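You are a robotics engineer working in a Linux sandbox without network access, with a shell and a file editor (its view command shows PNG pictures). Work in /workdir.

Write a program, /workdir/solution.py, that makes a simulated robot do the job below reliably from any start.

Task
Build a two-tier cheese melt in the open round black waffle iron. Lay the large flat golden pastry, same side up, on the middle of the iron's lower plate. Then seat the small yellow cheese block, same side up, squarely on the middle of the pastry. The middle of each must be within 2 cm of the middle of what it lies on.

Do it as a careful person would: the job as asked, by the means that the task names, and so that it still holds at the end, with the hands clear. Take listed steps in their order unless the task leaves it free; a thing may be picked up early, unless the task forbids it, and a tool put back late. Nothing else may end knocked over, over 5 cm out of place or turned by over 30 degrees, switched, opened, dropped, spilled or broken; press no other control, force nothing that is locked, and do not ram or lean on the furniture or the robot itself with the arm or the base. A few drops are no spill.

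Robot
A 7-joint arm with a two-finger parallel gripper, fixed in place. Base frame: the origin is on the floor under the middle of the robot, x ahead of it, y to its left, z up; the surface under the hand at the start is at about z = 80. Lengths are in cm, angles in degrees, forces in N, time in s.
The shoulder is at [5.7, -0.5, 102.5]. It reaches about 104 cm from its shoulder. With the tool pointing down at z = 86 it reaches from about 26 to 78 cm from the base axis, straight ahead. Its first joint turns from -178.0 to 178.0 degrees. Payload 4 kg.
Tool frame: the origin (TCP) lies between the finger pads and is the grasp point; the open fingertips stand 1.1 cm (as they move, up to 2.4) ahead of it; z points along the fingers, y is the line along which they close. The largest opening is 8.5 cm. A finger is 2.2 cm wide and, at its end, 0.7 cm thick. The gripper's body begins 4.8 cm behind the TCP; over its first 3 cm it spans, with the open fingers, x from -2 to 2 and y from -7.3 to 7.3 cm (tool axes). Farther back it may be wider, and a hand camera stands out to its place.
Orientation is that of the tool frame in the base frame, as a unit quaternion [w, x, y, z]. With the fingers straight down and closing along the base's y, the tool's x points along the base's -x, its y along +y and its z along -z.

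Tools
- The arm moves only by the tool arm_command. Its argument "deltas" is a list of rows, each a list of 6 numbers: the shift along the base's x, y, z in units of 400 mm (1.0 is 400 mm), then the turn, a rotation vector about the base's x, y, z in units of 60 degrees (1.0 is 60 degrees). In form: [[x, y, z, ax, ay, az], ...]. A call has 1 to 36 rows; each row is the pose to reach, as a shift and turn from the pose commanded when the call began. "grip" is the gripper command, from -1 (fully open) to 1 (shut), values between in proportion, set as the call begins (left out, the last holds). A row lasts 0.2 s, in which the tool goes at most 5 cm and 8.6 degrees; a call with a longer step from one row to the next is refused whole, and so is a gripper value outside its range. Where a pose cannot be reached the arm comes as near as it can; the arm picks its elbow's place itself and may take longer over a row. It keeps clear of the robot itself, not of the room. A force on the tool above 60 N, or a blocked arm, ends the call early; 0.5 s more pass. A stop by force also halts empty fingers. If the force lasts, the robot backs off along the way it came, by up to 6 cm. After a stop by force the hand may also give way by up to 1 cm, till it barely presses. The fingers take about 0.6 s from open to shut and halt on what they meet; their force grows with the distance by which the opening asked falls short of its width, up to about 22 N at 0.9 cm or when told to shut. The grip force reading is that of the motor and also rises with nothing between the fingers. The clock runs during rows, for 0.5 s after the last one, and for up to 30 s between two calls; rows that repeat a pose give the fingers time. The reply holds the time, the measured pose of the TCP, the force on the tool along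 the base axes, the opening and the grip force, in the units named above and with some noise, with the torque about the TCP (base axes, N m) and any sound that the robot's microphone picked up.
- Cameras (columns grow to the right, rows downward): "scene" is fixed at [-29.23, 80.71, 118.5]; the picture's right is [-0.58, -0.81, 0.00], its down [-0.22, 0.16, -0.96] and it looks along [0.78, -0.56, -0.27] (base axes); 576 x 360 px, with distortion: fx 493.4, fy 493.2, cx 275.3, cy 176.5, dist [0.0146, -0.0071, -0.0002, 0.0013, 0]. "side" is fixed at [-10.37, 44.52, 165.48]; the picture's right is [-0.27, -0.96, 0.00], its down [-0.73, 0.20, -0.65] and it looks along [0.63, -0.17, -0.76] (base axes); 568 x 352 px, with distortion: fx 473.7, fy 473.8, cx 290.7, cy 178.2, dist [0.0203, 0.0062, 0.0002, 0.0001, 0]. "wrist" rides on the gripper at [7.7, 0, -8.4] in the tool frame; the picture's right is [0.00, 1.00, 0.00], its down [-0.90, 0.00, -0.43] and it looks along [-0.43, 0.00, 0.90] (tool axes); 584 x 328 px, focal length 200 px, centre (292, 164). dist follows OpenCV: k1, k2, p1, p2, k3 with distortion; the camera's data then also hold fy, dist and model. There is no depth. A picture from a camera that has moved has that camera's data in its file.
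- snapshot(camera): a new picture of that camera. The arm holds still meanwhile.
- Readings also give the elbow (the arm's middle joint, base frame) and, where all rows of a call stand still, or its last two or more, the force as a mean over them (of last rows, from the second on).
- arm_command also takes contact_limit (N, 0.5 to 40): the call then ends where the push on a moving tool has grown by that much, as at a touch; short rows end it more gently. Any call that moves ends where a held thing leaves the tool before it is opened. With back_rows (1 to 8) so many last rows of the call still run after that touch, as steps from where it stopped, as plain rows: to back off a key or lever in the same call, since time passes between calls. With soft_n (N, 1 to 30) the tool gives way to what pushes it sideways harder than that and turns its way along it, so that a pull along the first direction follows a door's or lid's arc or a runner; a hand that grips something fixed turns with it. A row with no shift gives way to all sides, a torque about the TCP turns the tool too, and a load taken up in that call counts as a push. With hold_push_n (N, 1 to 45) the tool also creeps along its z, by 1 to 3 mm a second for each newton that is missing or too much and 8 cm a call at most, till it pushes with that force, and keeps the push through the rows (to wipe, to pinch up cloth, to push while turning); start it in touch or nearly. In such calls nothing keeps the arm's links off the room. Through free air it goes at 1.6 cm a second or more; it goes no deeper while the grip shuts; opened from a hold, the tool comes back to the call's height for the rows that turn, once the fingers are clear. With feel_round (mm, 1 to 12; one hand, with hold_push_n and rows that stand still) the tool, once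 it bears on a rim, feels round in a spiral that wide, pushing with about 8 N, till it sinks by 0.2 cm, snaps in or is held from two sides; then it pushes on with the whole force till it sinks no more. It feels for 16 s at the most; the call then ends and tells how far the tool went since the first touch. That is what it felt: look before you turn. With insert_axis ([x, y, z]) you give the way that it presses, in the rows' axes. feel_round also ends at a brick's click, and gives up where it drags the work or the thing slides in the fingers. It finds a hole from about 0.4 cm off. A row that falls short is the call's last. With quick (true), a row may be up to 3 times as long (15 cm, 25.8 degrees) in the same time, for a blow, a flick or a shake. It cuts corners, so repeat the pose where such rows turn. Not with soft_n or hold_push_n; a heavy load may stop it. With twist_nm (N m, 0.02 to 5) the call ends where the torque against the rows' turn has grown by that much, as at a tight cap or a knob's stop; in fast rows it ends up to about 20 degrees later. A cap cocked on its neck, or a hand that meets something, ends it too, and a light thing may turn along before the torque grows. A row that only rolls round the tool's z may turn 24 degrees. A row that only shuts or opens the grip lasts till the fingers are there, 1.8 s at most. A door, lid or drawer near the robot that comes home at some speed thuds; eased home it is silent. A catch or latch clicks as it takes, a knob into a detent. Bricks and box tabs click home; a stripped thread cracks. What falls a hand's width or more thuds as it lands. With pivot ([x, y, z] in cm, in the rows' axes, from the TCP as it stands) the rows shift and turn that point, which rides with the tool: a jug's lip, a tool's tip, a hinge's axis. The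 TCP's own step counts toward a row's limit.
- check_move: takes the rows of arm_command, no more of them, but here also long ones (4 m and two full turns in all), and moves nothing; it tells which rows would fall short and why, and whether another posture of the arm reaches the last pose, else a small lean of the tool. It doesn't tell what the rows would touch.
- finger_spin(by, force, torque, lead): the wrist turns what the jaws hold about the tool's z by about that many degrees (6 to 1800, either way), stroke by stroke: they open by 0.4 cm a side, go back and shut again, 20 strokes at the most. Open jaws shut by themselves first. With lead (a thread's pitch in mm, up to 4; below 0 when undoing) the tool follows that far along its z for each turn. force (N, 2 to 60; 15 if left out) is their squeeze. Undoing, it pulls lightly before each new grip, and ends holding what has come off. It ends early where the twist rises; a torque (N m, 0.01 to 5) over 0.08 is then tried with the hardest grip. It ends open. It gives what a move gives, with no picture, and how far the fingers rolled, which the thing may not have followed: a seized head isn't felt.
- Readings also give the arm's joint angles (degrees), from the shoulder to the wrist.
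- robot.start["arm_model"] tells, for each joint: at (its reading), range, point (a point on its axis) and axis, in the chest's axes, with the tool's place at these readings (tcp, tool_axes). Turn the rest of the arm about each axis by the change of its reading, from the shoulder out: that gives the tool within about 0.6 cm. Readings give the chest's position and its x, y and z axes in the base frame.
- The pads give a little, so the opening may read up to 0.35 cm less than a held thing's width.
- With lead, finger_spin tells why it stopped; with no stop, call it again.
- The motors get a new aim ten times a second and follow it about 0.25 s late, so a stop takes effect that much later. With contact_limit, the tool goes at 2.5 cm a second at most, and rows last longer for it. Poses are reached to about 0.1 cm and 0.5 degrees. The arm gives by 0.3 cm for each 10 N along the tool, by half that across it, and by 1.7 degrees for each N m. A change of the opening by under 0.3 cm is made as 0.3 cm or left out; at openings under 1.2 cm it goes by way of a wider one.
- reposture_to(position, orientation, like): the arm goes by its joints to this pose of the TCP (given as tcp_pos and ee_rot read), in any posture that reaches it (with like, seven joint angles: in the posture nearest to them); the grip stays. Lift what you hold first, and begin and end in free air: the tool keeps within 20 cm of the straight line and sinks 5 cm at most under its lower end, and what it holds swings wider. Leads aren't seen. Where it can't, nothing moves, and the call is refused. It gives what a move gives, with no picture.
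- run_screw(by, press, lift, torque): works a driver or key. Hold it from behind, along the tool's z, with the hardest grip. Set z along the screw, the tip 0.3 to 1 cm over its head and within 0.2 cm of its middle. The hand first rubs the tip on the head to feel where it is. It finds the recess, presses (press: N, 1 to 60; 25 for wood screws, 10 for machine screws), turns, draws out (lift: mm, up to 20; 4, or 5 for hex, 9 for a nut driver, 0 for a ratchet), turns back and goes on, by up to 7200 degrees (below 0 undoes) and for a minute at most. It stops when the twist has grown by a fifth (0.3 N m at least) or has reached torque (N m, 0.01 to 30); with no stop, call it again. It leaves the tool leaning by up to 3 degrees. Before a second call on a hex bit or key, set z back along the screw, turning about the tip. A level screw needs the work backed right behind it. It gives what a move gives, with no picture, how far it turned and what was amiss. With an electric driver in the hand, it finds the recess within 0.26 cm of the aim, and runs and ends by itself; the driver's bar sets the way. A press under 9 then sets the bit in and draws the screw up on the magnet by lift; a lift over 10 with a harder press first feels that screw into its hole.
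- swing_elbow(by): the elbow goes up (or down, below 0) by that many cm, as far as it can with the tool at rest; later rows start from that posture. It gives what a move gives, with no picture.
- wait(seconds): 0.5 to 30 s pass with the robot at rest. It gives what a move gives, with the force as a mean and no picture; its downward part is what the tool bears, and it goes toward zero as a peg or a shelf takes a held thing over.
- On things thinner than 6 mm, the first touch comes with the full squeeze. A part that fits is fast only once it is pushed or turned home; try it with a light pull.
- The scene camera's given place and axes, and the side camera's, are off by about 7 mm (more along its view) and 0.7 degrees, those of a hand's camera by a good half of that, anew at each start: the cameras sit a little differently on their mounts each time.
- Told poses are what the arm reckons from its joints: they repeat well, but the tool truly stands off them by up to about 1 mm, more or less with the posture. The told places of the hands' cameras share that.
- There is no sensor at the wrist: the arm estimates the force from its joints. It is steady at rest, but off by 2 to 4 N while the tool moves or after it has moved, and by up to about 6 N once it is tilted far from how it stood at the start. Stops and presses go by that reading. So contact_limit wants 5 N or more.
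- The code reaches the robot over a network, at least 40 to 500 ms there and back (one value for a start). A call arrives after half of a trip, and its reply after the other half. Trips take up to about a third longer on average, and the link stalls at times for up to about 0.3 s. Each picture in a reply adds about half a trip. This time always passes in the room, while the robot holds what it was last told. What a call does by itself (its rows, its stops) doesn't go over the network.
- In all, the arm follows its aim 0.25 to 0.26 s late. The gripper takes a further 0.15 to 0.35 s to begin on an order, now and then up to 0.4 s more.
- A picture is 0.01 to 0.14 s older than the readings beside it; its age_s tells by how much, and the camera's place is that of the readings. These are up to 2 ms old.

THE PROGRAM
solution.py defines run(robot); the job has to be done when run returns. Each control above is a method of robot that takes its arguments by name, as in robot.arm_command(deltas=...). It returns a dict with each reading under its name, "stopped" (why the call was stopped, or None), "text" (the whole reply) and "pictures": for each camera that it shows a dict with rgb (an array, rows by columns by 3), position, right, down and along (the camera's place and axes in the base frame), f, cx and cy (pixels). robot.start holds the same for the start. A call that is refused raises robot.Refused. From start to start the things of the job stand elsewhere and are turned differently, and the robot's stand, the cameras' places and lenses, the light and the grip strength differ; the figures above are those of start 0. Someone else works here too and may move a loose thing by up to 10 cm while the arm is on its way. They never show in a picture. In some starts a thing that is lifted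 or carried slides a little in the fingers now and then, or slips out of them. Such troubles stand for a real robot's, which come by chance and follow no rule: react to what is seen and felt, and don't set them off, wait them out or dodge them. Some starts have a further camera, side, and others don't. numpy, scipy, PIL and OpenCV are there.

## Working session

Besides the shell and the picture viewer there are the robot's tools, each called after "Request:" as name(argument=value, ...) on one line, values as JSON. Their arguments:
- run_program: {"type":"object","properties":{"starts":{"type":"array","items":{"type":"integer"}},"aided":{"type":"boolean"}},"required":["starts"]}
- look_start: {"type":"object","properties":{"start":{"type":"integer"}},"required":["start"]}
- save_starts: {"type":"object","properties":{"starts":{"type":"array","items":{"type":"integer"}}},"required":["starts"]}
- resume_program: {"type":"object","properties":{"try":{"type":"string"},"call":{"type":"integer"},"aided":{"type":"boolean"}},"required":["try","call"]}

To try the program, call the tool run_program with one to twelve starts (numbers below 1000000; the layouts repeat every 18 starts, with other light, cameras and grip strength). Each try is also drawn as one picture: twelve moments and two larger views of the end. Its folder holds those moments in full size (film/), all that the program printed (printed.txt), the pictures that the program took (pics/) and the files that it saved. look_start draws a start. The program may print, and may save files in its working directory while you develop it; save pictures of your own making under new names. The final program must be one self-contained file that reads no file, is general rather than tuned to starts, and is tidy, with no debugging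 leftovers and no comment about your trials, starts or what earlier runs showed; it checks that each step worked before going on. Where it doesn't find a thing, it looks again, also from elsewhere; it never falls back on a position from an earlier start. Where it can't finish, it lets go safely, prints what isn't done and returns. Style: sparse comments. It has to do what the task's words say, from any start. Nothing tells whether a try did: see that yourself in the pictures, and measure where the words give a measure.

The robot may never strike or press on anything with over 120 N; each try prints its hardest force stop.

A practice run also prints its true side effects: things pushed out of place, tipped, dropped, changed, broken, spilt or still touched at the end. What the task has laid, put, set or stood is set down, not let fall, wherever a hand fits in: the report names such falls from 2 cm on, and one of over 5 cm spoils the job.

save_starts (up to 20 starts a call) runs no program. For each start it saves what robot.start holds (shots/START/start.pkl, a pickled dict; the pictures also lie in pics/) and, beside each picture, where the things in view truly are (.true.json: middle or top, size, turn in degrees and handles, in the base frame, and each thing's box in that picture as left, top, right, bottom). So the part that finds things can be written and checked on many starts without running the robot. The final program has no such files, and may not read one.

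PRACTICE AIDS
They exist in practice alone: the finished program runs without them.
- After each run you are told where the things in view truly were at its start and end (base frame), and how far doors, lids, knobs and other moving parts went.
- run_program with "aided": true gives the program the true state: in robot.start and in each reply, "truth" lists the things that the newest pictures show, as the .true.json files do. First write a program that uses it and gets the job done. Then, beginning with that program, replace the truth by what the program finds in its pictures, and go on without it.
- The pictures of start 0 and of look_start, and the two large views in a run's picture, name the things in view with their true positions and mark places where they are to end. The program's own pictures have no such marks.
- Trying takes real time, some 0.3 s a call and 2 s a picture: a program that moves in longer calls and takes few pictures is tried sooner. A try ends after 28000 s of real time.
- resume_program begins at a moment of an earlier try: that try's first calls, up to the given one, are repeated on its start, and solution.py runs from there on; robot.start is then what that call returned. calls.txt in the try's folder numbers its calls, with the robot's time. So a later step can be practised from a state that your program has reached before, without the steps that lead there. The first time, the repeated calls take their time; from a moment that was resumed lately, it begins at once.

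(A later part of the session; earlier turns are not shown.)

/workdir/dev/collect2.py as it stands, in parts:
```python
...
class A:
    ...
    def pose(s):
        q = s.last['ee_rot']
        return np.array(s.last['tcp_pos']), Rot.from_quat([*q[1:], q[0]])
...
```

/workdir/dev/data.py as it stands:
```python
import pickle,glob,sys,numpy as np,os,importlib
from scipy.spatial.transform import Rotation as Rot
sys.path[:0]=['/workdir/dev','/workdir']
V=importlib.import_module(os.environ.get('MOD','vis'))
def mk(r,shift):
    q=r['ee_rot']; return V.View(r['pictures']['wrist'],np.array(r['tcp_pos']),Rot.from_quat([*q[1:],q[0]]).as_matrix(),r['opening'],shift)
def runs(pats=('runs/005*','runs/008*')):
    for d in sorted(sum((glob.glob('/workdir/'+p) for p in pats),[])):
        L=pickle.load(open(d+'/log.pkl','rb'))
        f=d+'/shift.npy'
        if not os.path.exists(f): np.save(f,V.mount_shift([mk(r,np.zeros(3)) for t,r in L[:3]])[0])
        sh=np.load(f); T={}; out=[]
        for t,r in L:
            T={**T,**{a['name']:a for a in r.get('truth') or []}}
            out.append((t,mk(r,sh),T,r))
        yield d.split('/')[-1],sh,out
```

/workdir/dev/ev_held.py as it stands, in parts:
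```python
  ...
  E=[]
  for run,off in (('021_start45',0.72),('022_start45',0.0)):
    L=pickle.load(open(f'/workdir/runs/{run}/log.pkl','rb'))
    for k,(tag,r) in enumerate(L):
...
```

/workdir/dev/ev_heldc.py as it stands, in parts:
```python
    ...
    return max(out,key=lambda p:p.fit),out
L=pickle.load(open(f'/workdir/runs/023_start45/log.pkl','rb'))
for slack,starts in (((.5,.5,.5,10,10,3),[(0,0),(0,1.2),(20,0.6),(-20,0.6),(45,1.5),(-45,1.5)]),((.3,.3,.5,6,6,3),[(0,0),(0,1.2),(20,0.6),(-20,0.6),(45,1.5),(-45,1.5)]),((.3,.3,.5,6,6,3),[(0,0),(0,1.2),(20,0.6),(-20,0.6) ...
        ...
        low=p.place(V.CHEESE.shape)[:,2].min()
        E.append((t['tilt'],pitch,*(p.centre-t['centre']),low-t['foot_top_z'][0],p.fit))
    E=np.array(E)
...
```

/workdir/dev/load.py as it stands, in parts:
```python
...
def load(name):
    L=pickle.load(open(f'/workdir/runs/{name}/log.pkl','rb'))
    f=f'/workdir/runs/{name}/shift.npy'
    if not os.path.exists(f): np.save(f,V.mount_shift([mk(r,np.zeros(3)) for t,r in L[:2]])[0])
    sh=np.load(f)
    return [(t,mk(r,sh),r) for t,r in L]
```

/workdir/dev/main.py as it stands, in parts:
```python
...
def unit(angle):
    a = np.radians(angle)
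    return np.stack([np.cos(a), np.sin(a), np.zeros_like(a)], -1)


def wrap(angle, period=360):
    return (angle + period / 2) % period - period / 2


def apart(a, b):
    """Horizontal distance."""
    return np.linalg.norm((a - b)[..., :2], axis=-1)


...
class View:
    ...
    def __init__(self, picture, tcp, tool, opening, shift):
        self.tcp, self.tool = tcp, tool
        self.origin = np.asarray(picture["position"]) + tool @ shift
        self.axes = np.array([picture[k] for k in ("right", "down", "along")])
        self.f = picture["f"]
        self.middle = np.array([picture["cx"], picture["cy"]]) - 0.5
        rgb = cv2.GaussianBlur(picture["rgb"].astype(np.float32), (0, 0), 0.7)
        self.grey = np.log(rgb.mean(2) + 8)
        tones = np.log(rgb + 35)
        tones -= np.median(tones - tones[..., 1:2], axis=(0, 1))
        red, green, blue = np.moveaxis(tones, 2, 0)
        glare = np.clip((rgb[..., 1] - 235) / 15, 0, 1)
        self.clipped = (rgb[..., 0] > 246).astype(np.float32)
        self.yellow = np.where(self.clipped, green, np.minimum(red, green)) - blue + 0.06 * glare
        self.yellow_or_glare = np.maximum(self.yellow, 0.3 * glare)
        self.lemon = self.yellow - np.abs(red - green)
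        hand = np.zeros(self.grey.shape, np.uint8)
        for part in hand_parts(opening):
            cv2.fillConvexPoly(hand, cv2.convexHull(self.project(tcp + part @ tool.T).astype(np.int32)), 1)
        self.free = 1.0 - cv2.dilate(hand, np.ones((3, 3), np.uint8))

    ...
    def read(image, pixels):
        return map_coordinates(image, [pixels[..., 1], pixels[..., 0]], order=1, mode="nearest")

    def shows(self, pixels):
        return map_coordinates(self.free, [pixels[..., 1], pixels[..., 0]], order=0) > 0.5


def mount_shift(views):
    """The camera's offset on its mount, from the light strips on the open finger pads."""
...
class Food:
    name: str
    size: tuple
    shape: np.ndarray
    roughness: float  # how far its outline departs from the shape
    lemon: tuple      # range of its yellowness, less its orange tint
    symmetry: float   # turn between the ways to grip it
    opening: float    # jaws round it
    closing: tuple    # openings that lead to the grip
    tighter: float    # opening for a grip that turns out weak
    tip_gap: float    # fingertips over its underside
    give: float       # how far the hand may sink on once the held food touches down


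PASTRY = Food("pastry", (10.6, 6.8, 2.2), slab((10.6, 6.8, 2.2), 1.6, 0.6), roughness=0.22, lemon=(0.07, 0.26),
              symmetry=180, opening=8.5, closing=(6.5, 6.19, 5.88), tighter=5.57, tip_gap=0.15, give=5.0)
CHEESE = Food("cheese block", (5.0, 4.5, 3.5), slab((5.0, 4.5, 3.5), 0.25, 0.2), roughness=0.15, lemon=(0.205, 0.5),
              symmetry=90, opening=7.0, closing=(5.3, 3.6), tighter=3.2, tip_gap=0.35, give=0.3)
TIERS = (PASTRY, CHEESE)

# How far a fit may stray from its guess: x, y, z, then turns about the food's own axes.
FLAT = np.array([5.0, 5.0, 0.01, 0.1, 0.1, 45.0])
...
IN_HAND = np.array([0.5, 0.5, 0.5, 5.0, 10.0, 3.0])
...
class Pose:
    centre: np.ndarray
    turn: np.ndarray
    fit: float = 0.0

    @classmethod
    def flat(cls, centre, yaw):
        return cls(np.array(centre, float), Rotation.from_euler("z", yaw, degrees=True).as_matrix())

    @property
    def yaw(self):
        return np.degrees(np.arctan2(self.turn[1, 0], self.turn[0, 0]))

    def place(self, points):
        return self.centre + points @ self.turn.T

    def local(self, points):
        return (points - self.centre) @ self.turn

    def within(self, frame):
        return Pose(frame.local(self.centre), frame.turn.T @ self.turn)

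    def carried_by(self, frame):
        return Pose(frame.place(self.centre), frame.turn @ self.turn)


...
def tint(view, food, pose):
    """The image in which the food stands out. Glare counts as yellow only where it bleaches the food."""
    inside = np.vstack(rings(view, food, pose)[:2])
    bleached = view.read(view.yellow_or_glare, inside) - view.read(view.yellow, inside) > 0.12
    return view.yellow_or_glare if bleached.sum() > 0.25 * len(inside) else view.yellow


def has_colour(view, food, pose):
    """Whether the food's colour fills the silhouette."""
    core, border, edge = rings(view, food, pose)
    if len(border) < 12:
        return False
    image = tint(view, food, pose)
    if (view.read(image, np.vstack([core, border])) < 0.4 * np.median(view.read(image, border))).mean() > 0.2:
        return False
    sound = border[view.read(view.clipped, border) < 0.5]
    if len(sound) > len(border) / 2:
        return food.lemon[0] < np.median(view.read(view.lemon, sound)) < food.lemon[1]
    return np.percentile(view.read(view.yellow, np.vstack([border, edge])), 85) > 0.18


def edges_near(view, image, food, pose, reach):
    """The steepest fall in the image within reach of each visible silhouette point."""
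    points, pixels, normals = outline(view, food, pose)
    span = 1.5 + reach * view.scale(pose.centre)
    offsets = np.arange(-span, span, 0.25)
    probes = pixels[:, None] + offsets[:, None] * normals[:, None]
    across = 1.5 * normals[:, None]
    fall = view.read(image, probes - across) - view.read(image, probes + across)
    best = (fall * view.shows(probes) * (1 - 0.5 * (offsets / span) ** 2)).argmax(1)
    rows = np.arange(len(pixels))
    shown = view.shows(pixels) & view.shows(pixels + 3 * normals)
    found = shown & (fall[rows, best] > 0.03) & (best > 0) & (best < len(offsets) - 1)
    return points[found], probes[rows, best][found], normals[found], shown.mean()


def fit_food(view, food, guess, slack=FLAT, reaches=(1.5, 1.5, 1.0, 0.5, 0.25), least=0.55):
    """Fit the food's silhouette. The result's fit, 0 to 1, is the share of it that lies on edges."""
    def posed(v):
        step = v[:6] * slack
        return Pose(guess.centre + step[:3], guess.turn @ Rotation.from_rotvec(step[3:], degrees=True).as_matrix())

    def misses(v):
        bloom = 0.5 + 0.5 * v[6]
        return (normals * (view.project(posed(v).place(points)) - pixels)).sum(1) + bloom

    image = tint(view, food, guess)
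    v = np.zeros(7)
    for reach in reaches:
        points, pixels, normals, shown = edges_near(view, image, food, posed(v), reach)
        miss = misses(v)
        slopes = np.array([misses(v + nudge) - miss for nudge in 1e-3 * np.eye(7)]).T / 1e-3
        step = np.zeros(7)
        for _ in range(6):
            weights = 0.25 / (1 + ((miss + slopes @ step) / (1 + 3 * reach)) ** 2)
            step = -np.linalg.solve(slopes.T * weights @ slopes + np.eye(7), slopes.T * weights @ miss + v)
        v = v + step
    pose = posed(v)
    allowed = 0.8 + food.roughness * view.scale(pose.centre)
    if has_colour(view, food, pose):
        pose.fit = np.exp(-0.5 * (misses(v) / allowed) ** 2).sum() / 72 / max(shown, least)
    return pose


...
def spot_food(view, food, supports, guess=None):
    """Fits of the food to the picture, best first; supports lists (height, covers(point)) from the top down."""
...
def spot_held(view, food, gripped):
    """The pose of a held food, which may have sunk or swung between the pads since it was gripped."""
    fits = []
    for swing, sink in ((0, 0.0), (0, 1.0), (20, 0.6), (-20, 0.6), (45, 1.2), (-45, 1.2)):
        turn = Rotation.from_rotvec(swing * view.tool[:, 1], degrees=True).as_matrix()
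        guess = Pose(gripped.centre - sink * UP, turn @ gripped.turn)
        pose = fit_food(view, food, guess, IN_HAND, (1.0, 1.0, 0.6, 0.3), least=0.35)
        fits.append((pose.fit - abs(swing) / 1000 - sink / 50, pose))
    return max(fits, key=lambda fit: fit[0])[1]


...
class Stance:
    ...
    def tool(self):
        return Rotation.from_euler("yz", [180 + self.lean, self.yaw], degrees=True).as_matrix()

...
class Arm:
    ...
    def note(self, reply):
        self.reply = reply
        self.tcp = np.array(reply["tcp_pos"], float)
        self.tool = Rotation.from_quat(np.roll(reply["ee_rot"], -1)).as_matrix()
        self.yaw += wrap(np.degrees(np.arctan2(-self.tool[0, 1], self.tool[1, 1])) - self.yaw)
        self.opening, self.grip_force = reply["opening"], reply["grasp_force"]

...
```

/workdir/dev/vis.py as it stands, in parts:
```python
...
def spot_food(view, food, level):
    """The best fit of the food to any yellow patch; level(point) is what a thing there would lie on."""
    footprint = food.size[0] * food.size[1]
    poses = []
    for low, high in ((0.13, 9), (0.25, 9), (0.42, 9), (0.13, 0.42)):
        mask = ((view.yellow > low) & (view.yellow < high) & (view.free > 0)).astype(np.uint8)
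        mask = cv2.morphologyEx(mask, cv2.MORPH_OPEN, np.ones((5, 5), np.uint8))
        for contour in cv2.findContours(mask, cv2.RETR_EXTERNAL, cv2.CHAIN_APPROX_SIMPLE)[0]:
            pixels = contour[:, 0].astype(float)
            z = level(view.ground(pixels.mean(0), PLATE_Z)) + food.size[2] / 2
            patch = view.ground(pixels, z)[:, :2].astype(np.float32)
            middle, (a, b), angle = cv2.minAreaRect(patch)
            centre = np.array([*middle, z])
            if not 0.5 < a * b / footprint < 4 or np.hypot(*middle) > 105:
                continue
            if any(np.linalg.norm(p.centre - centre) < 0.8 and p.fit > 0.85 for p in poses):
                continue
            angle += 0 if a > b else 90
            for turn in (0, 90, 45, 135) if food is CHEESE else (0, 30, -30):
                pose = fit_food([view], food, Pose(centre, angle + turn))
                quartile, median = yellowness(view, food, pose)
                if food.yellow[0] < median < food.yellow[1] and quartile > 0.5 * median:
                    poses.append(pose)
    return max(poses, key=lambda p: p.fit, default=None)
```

View /tmp/a.png

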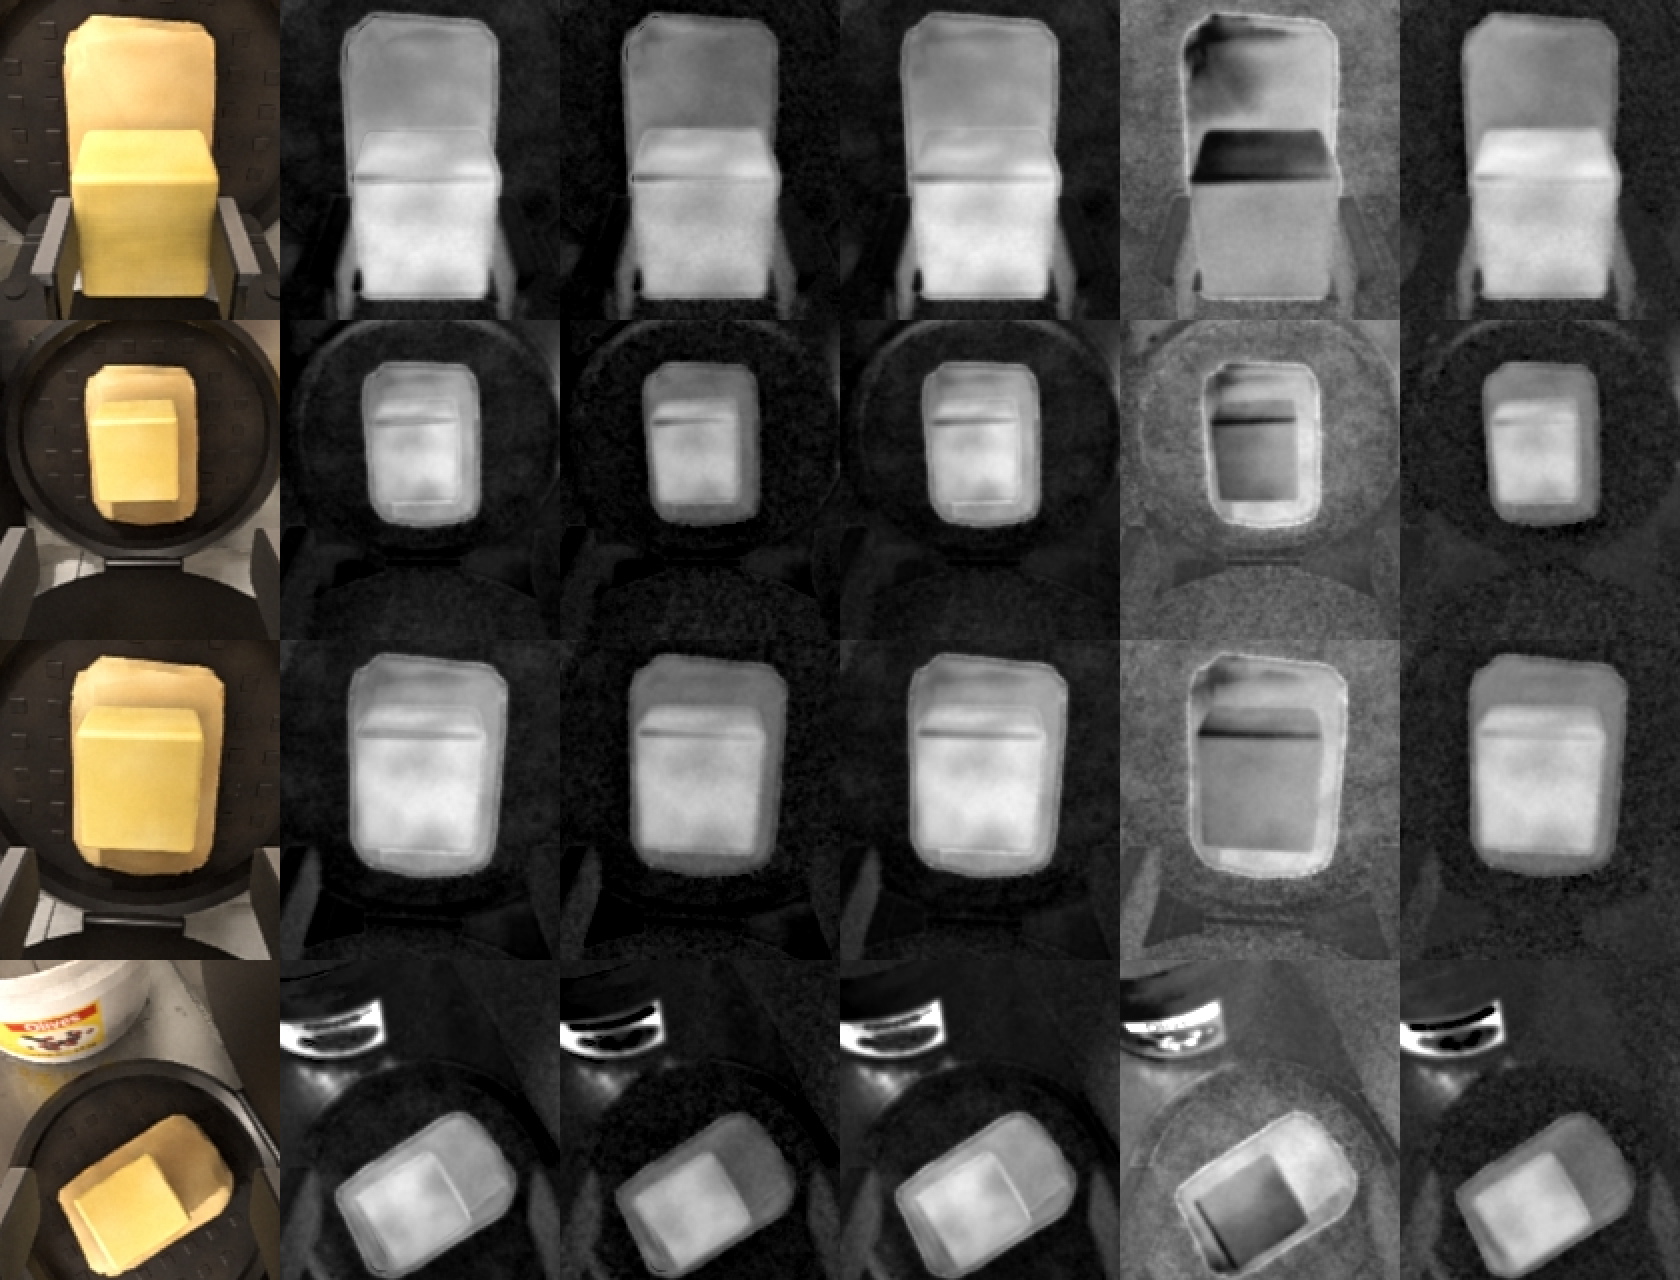

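```bash
cd /workdir/dev; python3 - <<'E'
s=open('main.py').read()
def sub(a,b):
    global s
    assert s.count(a)==1,(s.count(a),a)
    s=s.replace(a,b)
sub("        self.lemon = self.yellow - np.abs(red - green)\n","        self.orange = np.abs(red - green)\n")
sub('''    return view.yellow_or_glare if bleached.sum() > 0.25 * len(inside) else view.yellow
''','''    return view.yellow_or_glare if bleached.sum() > 0.25 * len(inside) else view.yellow
''')
sub("np.median(view.read(view.lemon, sound))","np.median(view.read(view.yellow - view.orange, sound))")
sub("    image = tint(view, food, guess)\n","    image = tint(view, food, guess) - (W if food.symmetry == 90 else 0) * view.orange\n")
sub("    best = (fall * view.shows(probes)","    best = (np.tanh(fall / SAT) * view.shows(probes)")
sub("TIERS = (PASTRY, CHEESE)\n","TIERS = (PASTRY, CHEESE)\nW, SAT = 0, 10\n")
open('main_x.py','w').write(s)
E
cat > ev_stack.py <<'E'
import os; os.environ.setdefault('MOD','main')
from data import *
np.set_printoptions(precision=2,suppress=True,linewidth=170)
def loadrun(name):
    L=pickle.load(open(f'/workdir/runs/{name}/log.pkl','rb')); f=f'/workdir/runs/{name}/shift.npy'
    if not os.path.exists(f): np.save(f,V.mount_shift([mk(r,np.zeros(3)) for t,r in L[:2]])[0])
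    return L,np.load(f)
END={'029_start28':(63.8,21.7,-88),'029_start37':(63.8,26.5,2),'029_start39':(58.6,31.4,-88),'029_start42':(62.3,26.1,-177),'029_start45':(63.6,26.5,-89),'029_start248':(58.2,26.5,1)}
def stack():
    S=[]
    for name,sh,L in runs():
        for t,v,T,r in L:
            if t=='cplaced': c=T['yellow cheese block']; S.append((name,v,np.array(c['centre']),c['yaw']))
    for name,(x,y,yaw) in END.items():
        L,sh=loadrun(name); last=max(k for k,(t,r) in enumerate(L) if t=='check_hold')
        S+=[(f'{name}:{k}',mk(L[k][1],sh),np.array([x,y,87.95]),yaw) for k in range(last+1,min(len(L),last+16))]
    return S
def counter():
    S=[]
    for name,sh,L in runs():
        for t,v,T,r in L:
            if t in('survey','clook','cnear','cin'): c=T['yellow cheese block']; S.append((name+t,v,np.array(c['centre']),c['yaw']))
    return S
def ev(S,level,verbose=False):
    E=[];bad=[];rng=np.random.default_rng(0)
    for name,v,c,yaw in S:
        g=V.Pose.flat(c+[*rng.uniform(-1,1,2),0],yaw+rng.uniform(-5,5)); g.centre[2]=level+1.75
        ps=V.spot_food(v,V.CHEESE,[(level,lambda q:V.apart(q,c)<5)],g)
        if not ps: bad.append((name,None)); continue
        p=ps[0]; e=(V.apart(p.centre,c),abs(p.centre[2]-c[2]),abs(V.wrap(p.yaw-yaw,90)),p.fit); E.append(e)
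        if e[0]>.7 or e[1]>.5 or e[2]>8: bad.append((name,np.round(e,1).tolist()))
    E=np.array(E); print('  n',len(S),'bad',len(bad),'mean',E.mean(0),'minfit',E[:,3].min().round(2),bad if verbose or len(bad)<5 else '')
if __name__=='__main__':
    S=stack(); C=counter()
    for V.W,V.SAT in ((0,10),(1,10),(2,10),(3,10),(0,.1),(1,.1),(2,.1),(3,.1),(2,.2)):
        print(V.W,V.SAT); ev(S,86.2); ev(C,80)
E
OMP_NUM_THREADS=1 MOD=main_x python3 ev_stack.py
```

```text
0 10
  n 34 bad 13 mean [0.61 0.02 2.89 0.86] minfit 0.66 
  n 54 bad 0 mean [0.18 0.05 0.73 0.96] minfit 0.87 []
1 10
  n 34 bad 5 mean [0.29 0.02 1.37 0.94] minfit 0.86 
  n 54 bad 0 mean [0.18 0.05 0.69 0.96] minfit 0.85 []
2 10
  n 34 bad 4 mean [0.17 0.02 0.75 0.97] minfit 0.88 [('008_start2', None), ('008_start2', None), ('008_start2', None), ('008_start7', None)]
  n 54 bad 0 mean [0.18 0.05 0.57 0.94] minfit 0.79 []
3 10
  n 34 bad 4 mean [0.15 0.02 0.79 0.97] minfit 0.85 [('008_start2', None), ('008_start2', None), ('008_start2', None), ('008_start7', None)]
  n 54 bad 0 mean [0.21 0.05 0.74 0.92] minfit 0.74 []
0 0.1
  n 34 bad 13 mean [0.58 0.02 1.9  0.92] minfit 0.84 
  n 54 bad 0 mean [0.18 0.05 1.09 0.98] minfit 0.87 []
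1 0.1
  n 34 bad 5 mean [0.18 0.02 1.07 0.98] minfit 0.95 
  n 54 bad 1 mean [0.19 0.05 1.14 0.97] minfit 0.88 [('008_start16survey', [0.3, 0.0, 10.4, 1.0])]
2 0.1
  n 34 bad 4 mean [0.17 0.02 0.69 0.98] minfit 0.93 [('008_start2', None), ('008_start2', None), ('008_start2', None), ('008_start7', None)]
  n 54 bad 0 mean [0.18 0.05 0.73 0.95] minfit 0.79 []
3 0.1
  n 34 bad 4 mean [0.15 0.02 0.85 0.98] minfit 0.94 [('008_start2', None), ('008_start2', None), ('008_start2', None), ('008_start7', None)]
  n 54 bad 0 mean [0.2  0.05 0.84 0.94] minfit 0.74 []
2 0.2
  n 34 bad 4 mean [0.17 0.02 0.73 0.97] minfit 0.9 [('008_start2', None), ('008_start2', None), ('008_start2', None), ('008_start7', None)]
  n 54 bad 0 mean [0.18 0.05 0.61 0.95] minfit 0.81 []
```

```bash
cd /workdir/dev; python3 - <<'E'
s=open('main.py').read()
def sub(a,b):
    global s
    assert s.count(a)==1,(s.count(a),a)
    s=s.replace(a,b)
sub("        self.lemon = self.yellow - np.abs(red - green)\n","        self.orange = np.abs(red - green)\n")
sub("np.median(view.read(view.lemon, sound))","np.median(view.read(view.yellow - view.orange, sound))")
sub("    image = tint(view, food, guess)\n","    image = tint(view, food, guess) - food.not_orange * view.orange\n")
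sub('''    symmetry: float   # turn''','''    not_orange: float # how much orange counts against it at an edge
    symmetry: float   # turn''')
sub("lemon=(0.07, 0.26),\n              ","lemon=(0.07, 0.26),\n              not_orange=0, ")
sub("lemon=(0.205, 0.5),\n              ","lemon=(0.205, 0.5),\n              not_orange=2, ")
open('main.py','w').write(s)
E
cat > ev_held2.py <<'E'
from ev_stack import *
from dataclasses import replace
from scipy.spatial.transform import Rotation
UP=V.UP
for name,sh,L in runs():
    if name in('008_start2','008_start7'): print(name,[T['yellow cheese block']['centre'] for t,v,T,r in L if t=='cplaced'])
def items(run,food,off,dz):
    L=pickle.load(open(f'/workdir/runs/{run}/log.pkl','rb')); sh=np.array([0.3,-0.22,-0.38]); out=[]
    for tag,r in L:
        if tag!='held': continue
        t=[t for t in r['truth'] if ('yellow' if food is V.CHEESE else 'pastry') in t['name']][0]
        v=mk(r,sh); yaw=np.degrees(np.arctan2(-v.tool[0,1],v.tool[1,1])); o=r['opening']
        length,width=sorted(food.size[:2],key=lambda s:-abs(s-o)); sq=replace(food,shape=food.shape*(length/food.size[0],o/food.size[1],1))
        if r['grasp_force']>.7: out.append((v,sq,V.Pose.flat(v.tcp-off*V.unit(yaw)-dz*UP,yaw),t))
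    return out
def fits(view,food,gripped,slack,starts):
    out=[]
    for swing,sink in starts:
        turn=Rotation.from_rotvec(swing*view.tool[:,1],degrees=True).as_matrix()
        out.append(V.fit_food(view,food,V.Pose(gripped.centre-sink*UP,turn@gripped.turn),np.array(slack),(1.,1.,.6,.3),least=.35))
    return out
tilt=lambda p:np.degrees(np.arccos(min(1,p.turn[2,2])))
def report(I,slack,starts,extra=[]):
    F=[fits(v,f,g,slack,starts) for v,f,g,t in I]; X=[fits(v,f,g,slack,starts) for v,f,g in extra]
    for kt,kd in ((1000,50),(400,50),(200,50),(200,1000),(100,1000)):
        pick=lambda fs,g:max(fs,key=lambda p:p.fit-tilt(p)/kt-np.linalg.norm(p.centre-g.centre)/kd)
        E=[]
        for (v,f,g,t),fs in zip(I,F):
            p=pick(fs,g); E.append((abs(tilt(p)-t['tilt']),V.apart(p.centre,np.array(t['centre'])),p.place(f.shape)[:,2].min()-t['foot_top_z'][0]))
        E=np.array(E); print(' ',kt,kd,'mean',E.mean(0),'sd',E.std(0),'max',abs(E).max(0),[(round(tilt(p)),round(g.centre[2]-p.centre[2],1),round(V.apart(g.centre,p.centre),1)) for (v,f,g),fs in zip(extra,X) for p in [pick(fs,g)]].__repr__().replace('np.float64',''))
C=items('023_start45',V.CHEESE,0,.75)[::2]
L,sh=loadrun('029_start42'); X=[]
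for k in (23,25,27,28,29,30):
    v=mk(L[k][1],sh); X.append((v,replace(V.CHEESE,shape=V.CHEESE.shape*(1,4.45/4.5,1)),V.Pose.flat(v.tcp-.8*UP,np.degrees(np.arctan2(-v.tool[0,1],v.tool[1,1])))))
S6=((0,0),(0,1),(20,.6),(-20,.6),(45,1.2),(-45,1.2))
for slack,st in (((.5,.5,.5,5,10,3),S6),((.5,.5,.5,5,10,3),S6[:4]),((.3,.3,.5,3,6,3),S6[:4])):
    print('cheese',slack,len(st)); report(C,slack,st,X)
P=items('021_start45',V.PASTRY,.72,1.23)[::2]+items('022_start45',V.PASTRY,0,1.23)[::3]
print('pastry'); report(P,(.5,.5,.5,5,10,3),S6)
E
OMP_NUM_THREADS=1 python3 ev_held2.py
```

```text
008_start2 [[32.8, 27.8, 81.7], [32.8, 27.6, 81.7], [32.8, 27.6, 81.7], [63.2, 26.5, 87.9]]
008_start7 [[26.3, 25.9, 81.7], [58.4, 21.6, 87.9]]
cheese (0.5, 0.5, 0.5, 5, 10, 3) 6
  1000 50 mean [5.45 0.23 0.02] sd [3.5  0.09 0.15] max [13.38  0.51  0.46] [(1, (0.4), (0.2)), (4, (1.5), (0.1)), (7, (1.4), (0.1)), (2, (1.5), (0.0)), (2, (2.1), (0.2)), (14, (1.7), (0.2))]
  400 50 mean [ 4.26  0.2  -0.02] sd [3.02 0.07 0.12] max [10.41  0.41  0.39] [(1, (0.4), (0.2)), (1, (1.5), (0.0)), (7, (1.4), (0.1)), (2, (1.5), (0.0)), (2, (2.1), (0.2)), (5, (2.0), (0.2))]
  200 50 mean [ 4.25  0.21 -0.02] sd [3.03 0.07 0.12] max [10.41  0.41  0.39] [(1, (0.4), (0.2)), (1, (1.5), (0.0)), (1, (1.5), (0.1)), (2, (1.5), (0.0)), (2, (2.1), (0.2)), (5, (2.0), (0.2))]
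  200 1000 mean [ 4.25  0.21 -0.02] sd [3.03 0.07 0.12] max [10.41  0.41  0.39] [(1, (0.4), (0.2)), (1, (1.5), (0.0)), (1, (1.5), (0.1)), (2, (1.5), (0.0)), (2, (2.1), (0.2)), (5, (2.0), (0.2))]
  100 1000 mean [ 4.25  0.21 -0.02] sd [3.03 0.07 0.12] max [10.41  0.41  0.39] [(1, (0.4), (0.2)), (1, (1.5), (0.0)), (1, (1.5), (0.1)), (2, (1.5), (0.0)), (2, (2.1), (0.2)), (5, (2.0), (0.2))]
cheese (0.5, 0.5, 0.5, 5, 10, 3) 4
  1000 50 mean [5.45 0.23 0.02] sd [3.5  0.09 0.15] max [13.38  0.51  0.46] [(1, (0.4), (0.2)), (4, (1.5), (0.1)), (7, (1.4), (0.1)), (2, (1.5), (0.0)), (2, (2.1), (0.2)), (14, (1.7), (0.2))]
  400 50 mean [ 4.26  0.2  -0.02] sd [3.02 0.07 0.12] max [10.41  0.41  0.39] [(1, (0.4), (0.2)), (1, (1.5), (0.0)), (7, (1.4), (0.1)), (2, (1.5), (0.0)), (2, (2.1), (0.2)), (5, (2.0), (0.2))]
  200 50 mean [ 4.25  0.21 -0.02] sd [3.03 0.07 0.12] max [10.41  0.41  0.39] [(1, (0.4), (0.2)), (1, (1.5), (0.0)), (1, (1.5), (0.1)), (2, (1.5), (0.0)), (2, (2.1), (0.2)), (5, (2.0), (0.2))]
  200 1000 mean [ 4.25  0.21 -0.02] sd [3.03 0.07 0.12] max [10.41  0.41  0.39] [(1, (0.4), (0.2)), (1, (1.5), (0.0)), (1, (1.5), (0.1)), (2, (1.5), (0.0)), (2, (2.1), (0.2)), (5, (2.0), (0.2))]
  100 1000 mean [ 4.25  0.21 -0.02] sd [3.03 0.07 0.12] max [10.41  0.41  0.39] [(1, (0.4), (0.2)), (1, (1.5), (0.0)), (1, (1.5), (0.1)), (2, (1.5), (0.0)), (2, (2.1), (0.2)), (5, (2.0), (0.2))]
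cheese (0.3, 0.3, 0.5, 3, 6, 3) 4
  1000 50 mean [7.86 0.29 0.07] sd [7.27 0.15 0.22] max [27.36  0.65  0.62] [(1, (0.4), (0.2)), (1, (1.4), (0.0)), (3, (1.4), (0.1)), (2, (1.5), (0.0)), (2, (2.1), (0.1)), (13, (2.0), (0.2))]
  400 50 mean [5.43 0.25 0.11] sd [4.32 0.11 0.1 ] max [17.89  0.57  0.55] [(1, (0.4), (0.2)), (1, (1.4), (0.0)), (2, (1.5), (0.1)), (2, (1.5), (0.0)), (2, (2.1), (0.1)), (13, (2.0), (0.2))]
  200 50 mean [5.01 0.24 0.11] sd [3.81 0.1  0.1 ] max [12.33  0.44  0.55] [(1, (0.4), (0.2)), (1, (1.4), (0.0)), (2, (1.5), (0.1)), (2, (1.5), (0.0)), (2, (2.1), (0.1)), (6, (1.9), (0.2))]
  200 1000 mean [5.01 0.24 0.11] sd [3.81 0.1  0.1 ] max [12.33  0.44  0.55] [(1, (0.4), (0.2)), (1, (1.4), (0.0)), (2, (1.5), (0.1)), (2, (1.5), (0.0)), (2, (2.1), (0.1)), (6, (1.9), (0.2))]
  100 1000 mean [5.01 0.24 0.11] sd [3.81 0.1  0.1 ] max [12.33  0.44  0.55] [(1, (0.4), (0.2)), (1, (1.4), (0.0)), (2, (1.5), (0.1)), (2, (1.5), (0.0)), (2, (2.1), (0.1)), (6, (1.9), (0.2))]
pastry
  1000 50 mean [2.55 0.26 0.07] sd [1.6  0.04 0.55] max [7.13 0.32 2.34] []
  400 50 mean [2.57 0.26 0.07] sd [1.52 0.04 0.54] max [7.13 0.32 2.34] []
  200 50 mean [2.57 0.26 0.08] sd [1.43 0.04 0.53] max [7.99 0.33 2.34] []
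  200 1000 mean [2.46 0.25 0.07] sd [1.39 0.04 0.51] max [7.99 0.33 2.34] []
  100 1000 mean [2.32 0.25 0.06] sd [1.37 0.05 0.5 ] max [7.99 0.33 2.34] []
```

```bash
cd /workdir/dev; python3 - <<'E'
s=open('main.py').read()
def sub(a,b):
    global s
    assert s.count(a)==1,(s.count(a),a)
    s=s.replace(a,b)
sub('''    fits = []
    for swing, sink in''','''    poses = []
    for swing, sink in''')
sub('''        pose = fit_food(view, food, guess, IN_HAND, (1.0, 1.0, 0.6, 0.3), least=0.35)
        fits.append((pose.fit - abs(swing) / 1000 - sink / 50, pose))
    return max(fits, key=lambda fit: fit[0])[1]
''','''        poses.append(fit_food(view, food, guess, IN_HAND, (1.0, 1.0, 0.6, 0.3), least=0.35))
    return max(poses, key=lambda pose: pose.fit - pose.tilt / 250)
''')
sub('''    def place(self, points):
        return self.centre + points''','''    @property
    def tilt(self):
        return np.degrees(np.arccos(min(1.0, self.turn[2, 2])))

    def place(self, points):
        return self.centre + points''')
open('main.py','w').write(s)
E
sed -i 's/^C=items.*/C=[]/; s/^for slack,st in.*/for slack,st in ():/; s/^print(.pastry.); report.*/for v,f,g,t in P:\n    p=V.spot_held(v,f,g); e=p.place(f.shape)[:,2].min()-t["foot_top_z"][0]\n    if abs(e)>.6: print(t["tilt"],round(p.tilt),p.centre-t["centre"],round(e,1),t["centre"][2],t["foot_top_z"])/' ev_held2.py; python3 ev_held2.py | tail -n +3; cd ..; cat dev/main.py dev/wrap.py > solution.py
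```

```text
51 55 [-0.3  -0.02  0.39] 0.7 84.9 [79.9, 89.9]
49 53 [-0.22  0.07  0.45] 0.8 84.8 [79.9, 89.8]
10 2 [-0.11 -0.28 -0.21] 0.7 82.1 [79.9, 84.2]
46 50 [-0.26  0.13  0.5 ] 0.9 84.6 [79.8, 89.4]
45 47 [-0.15  0.08  0.22] 0.8 84.6 [79.8, 89.4]
13 16 [-0.1  -0.08  2.37] 2.3 82.1 [79.7, 84.5]
```

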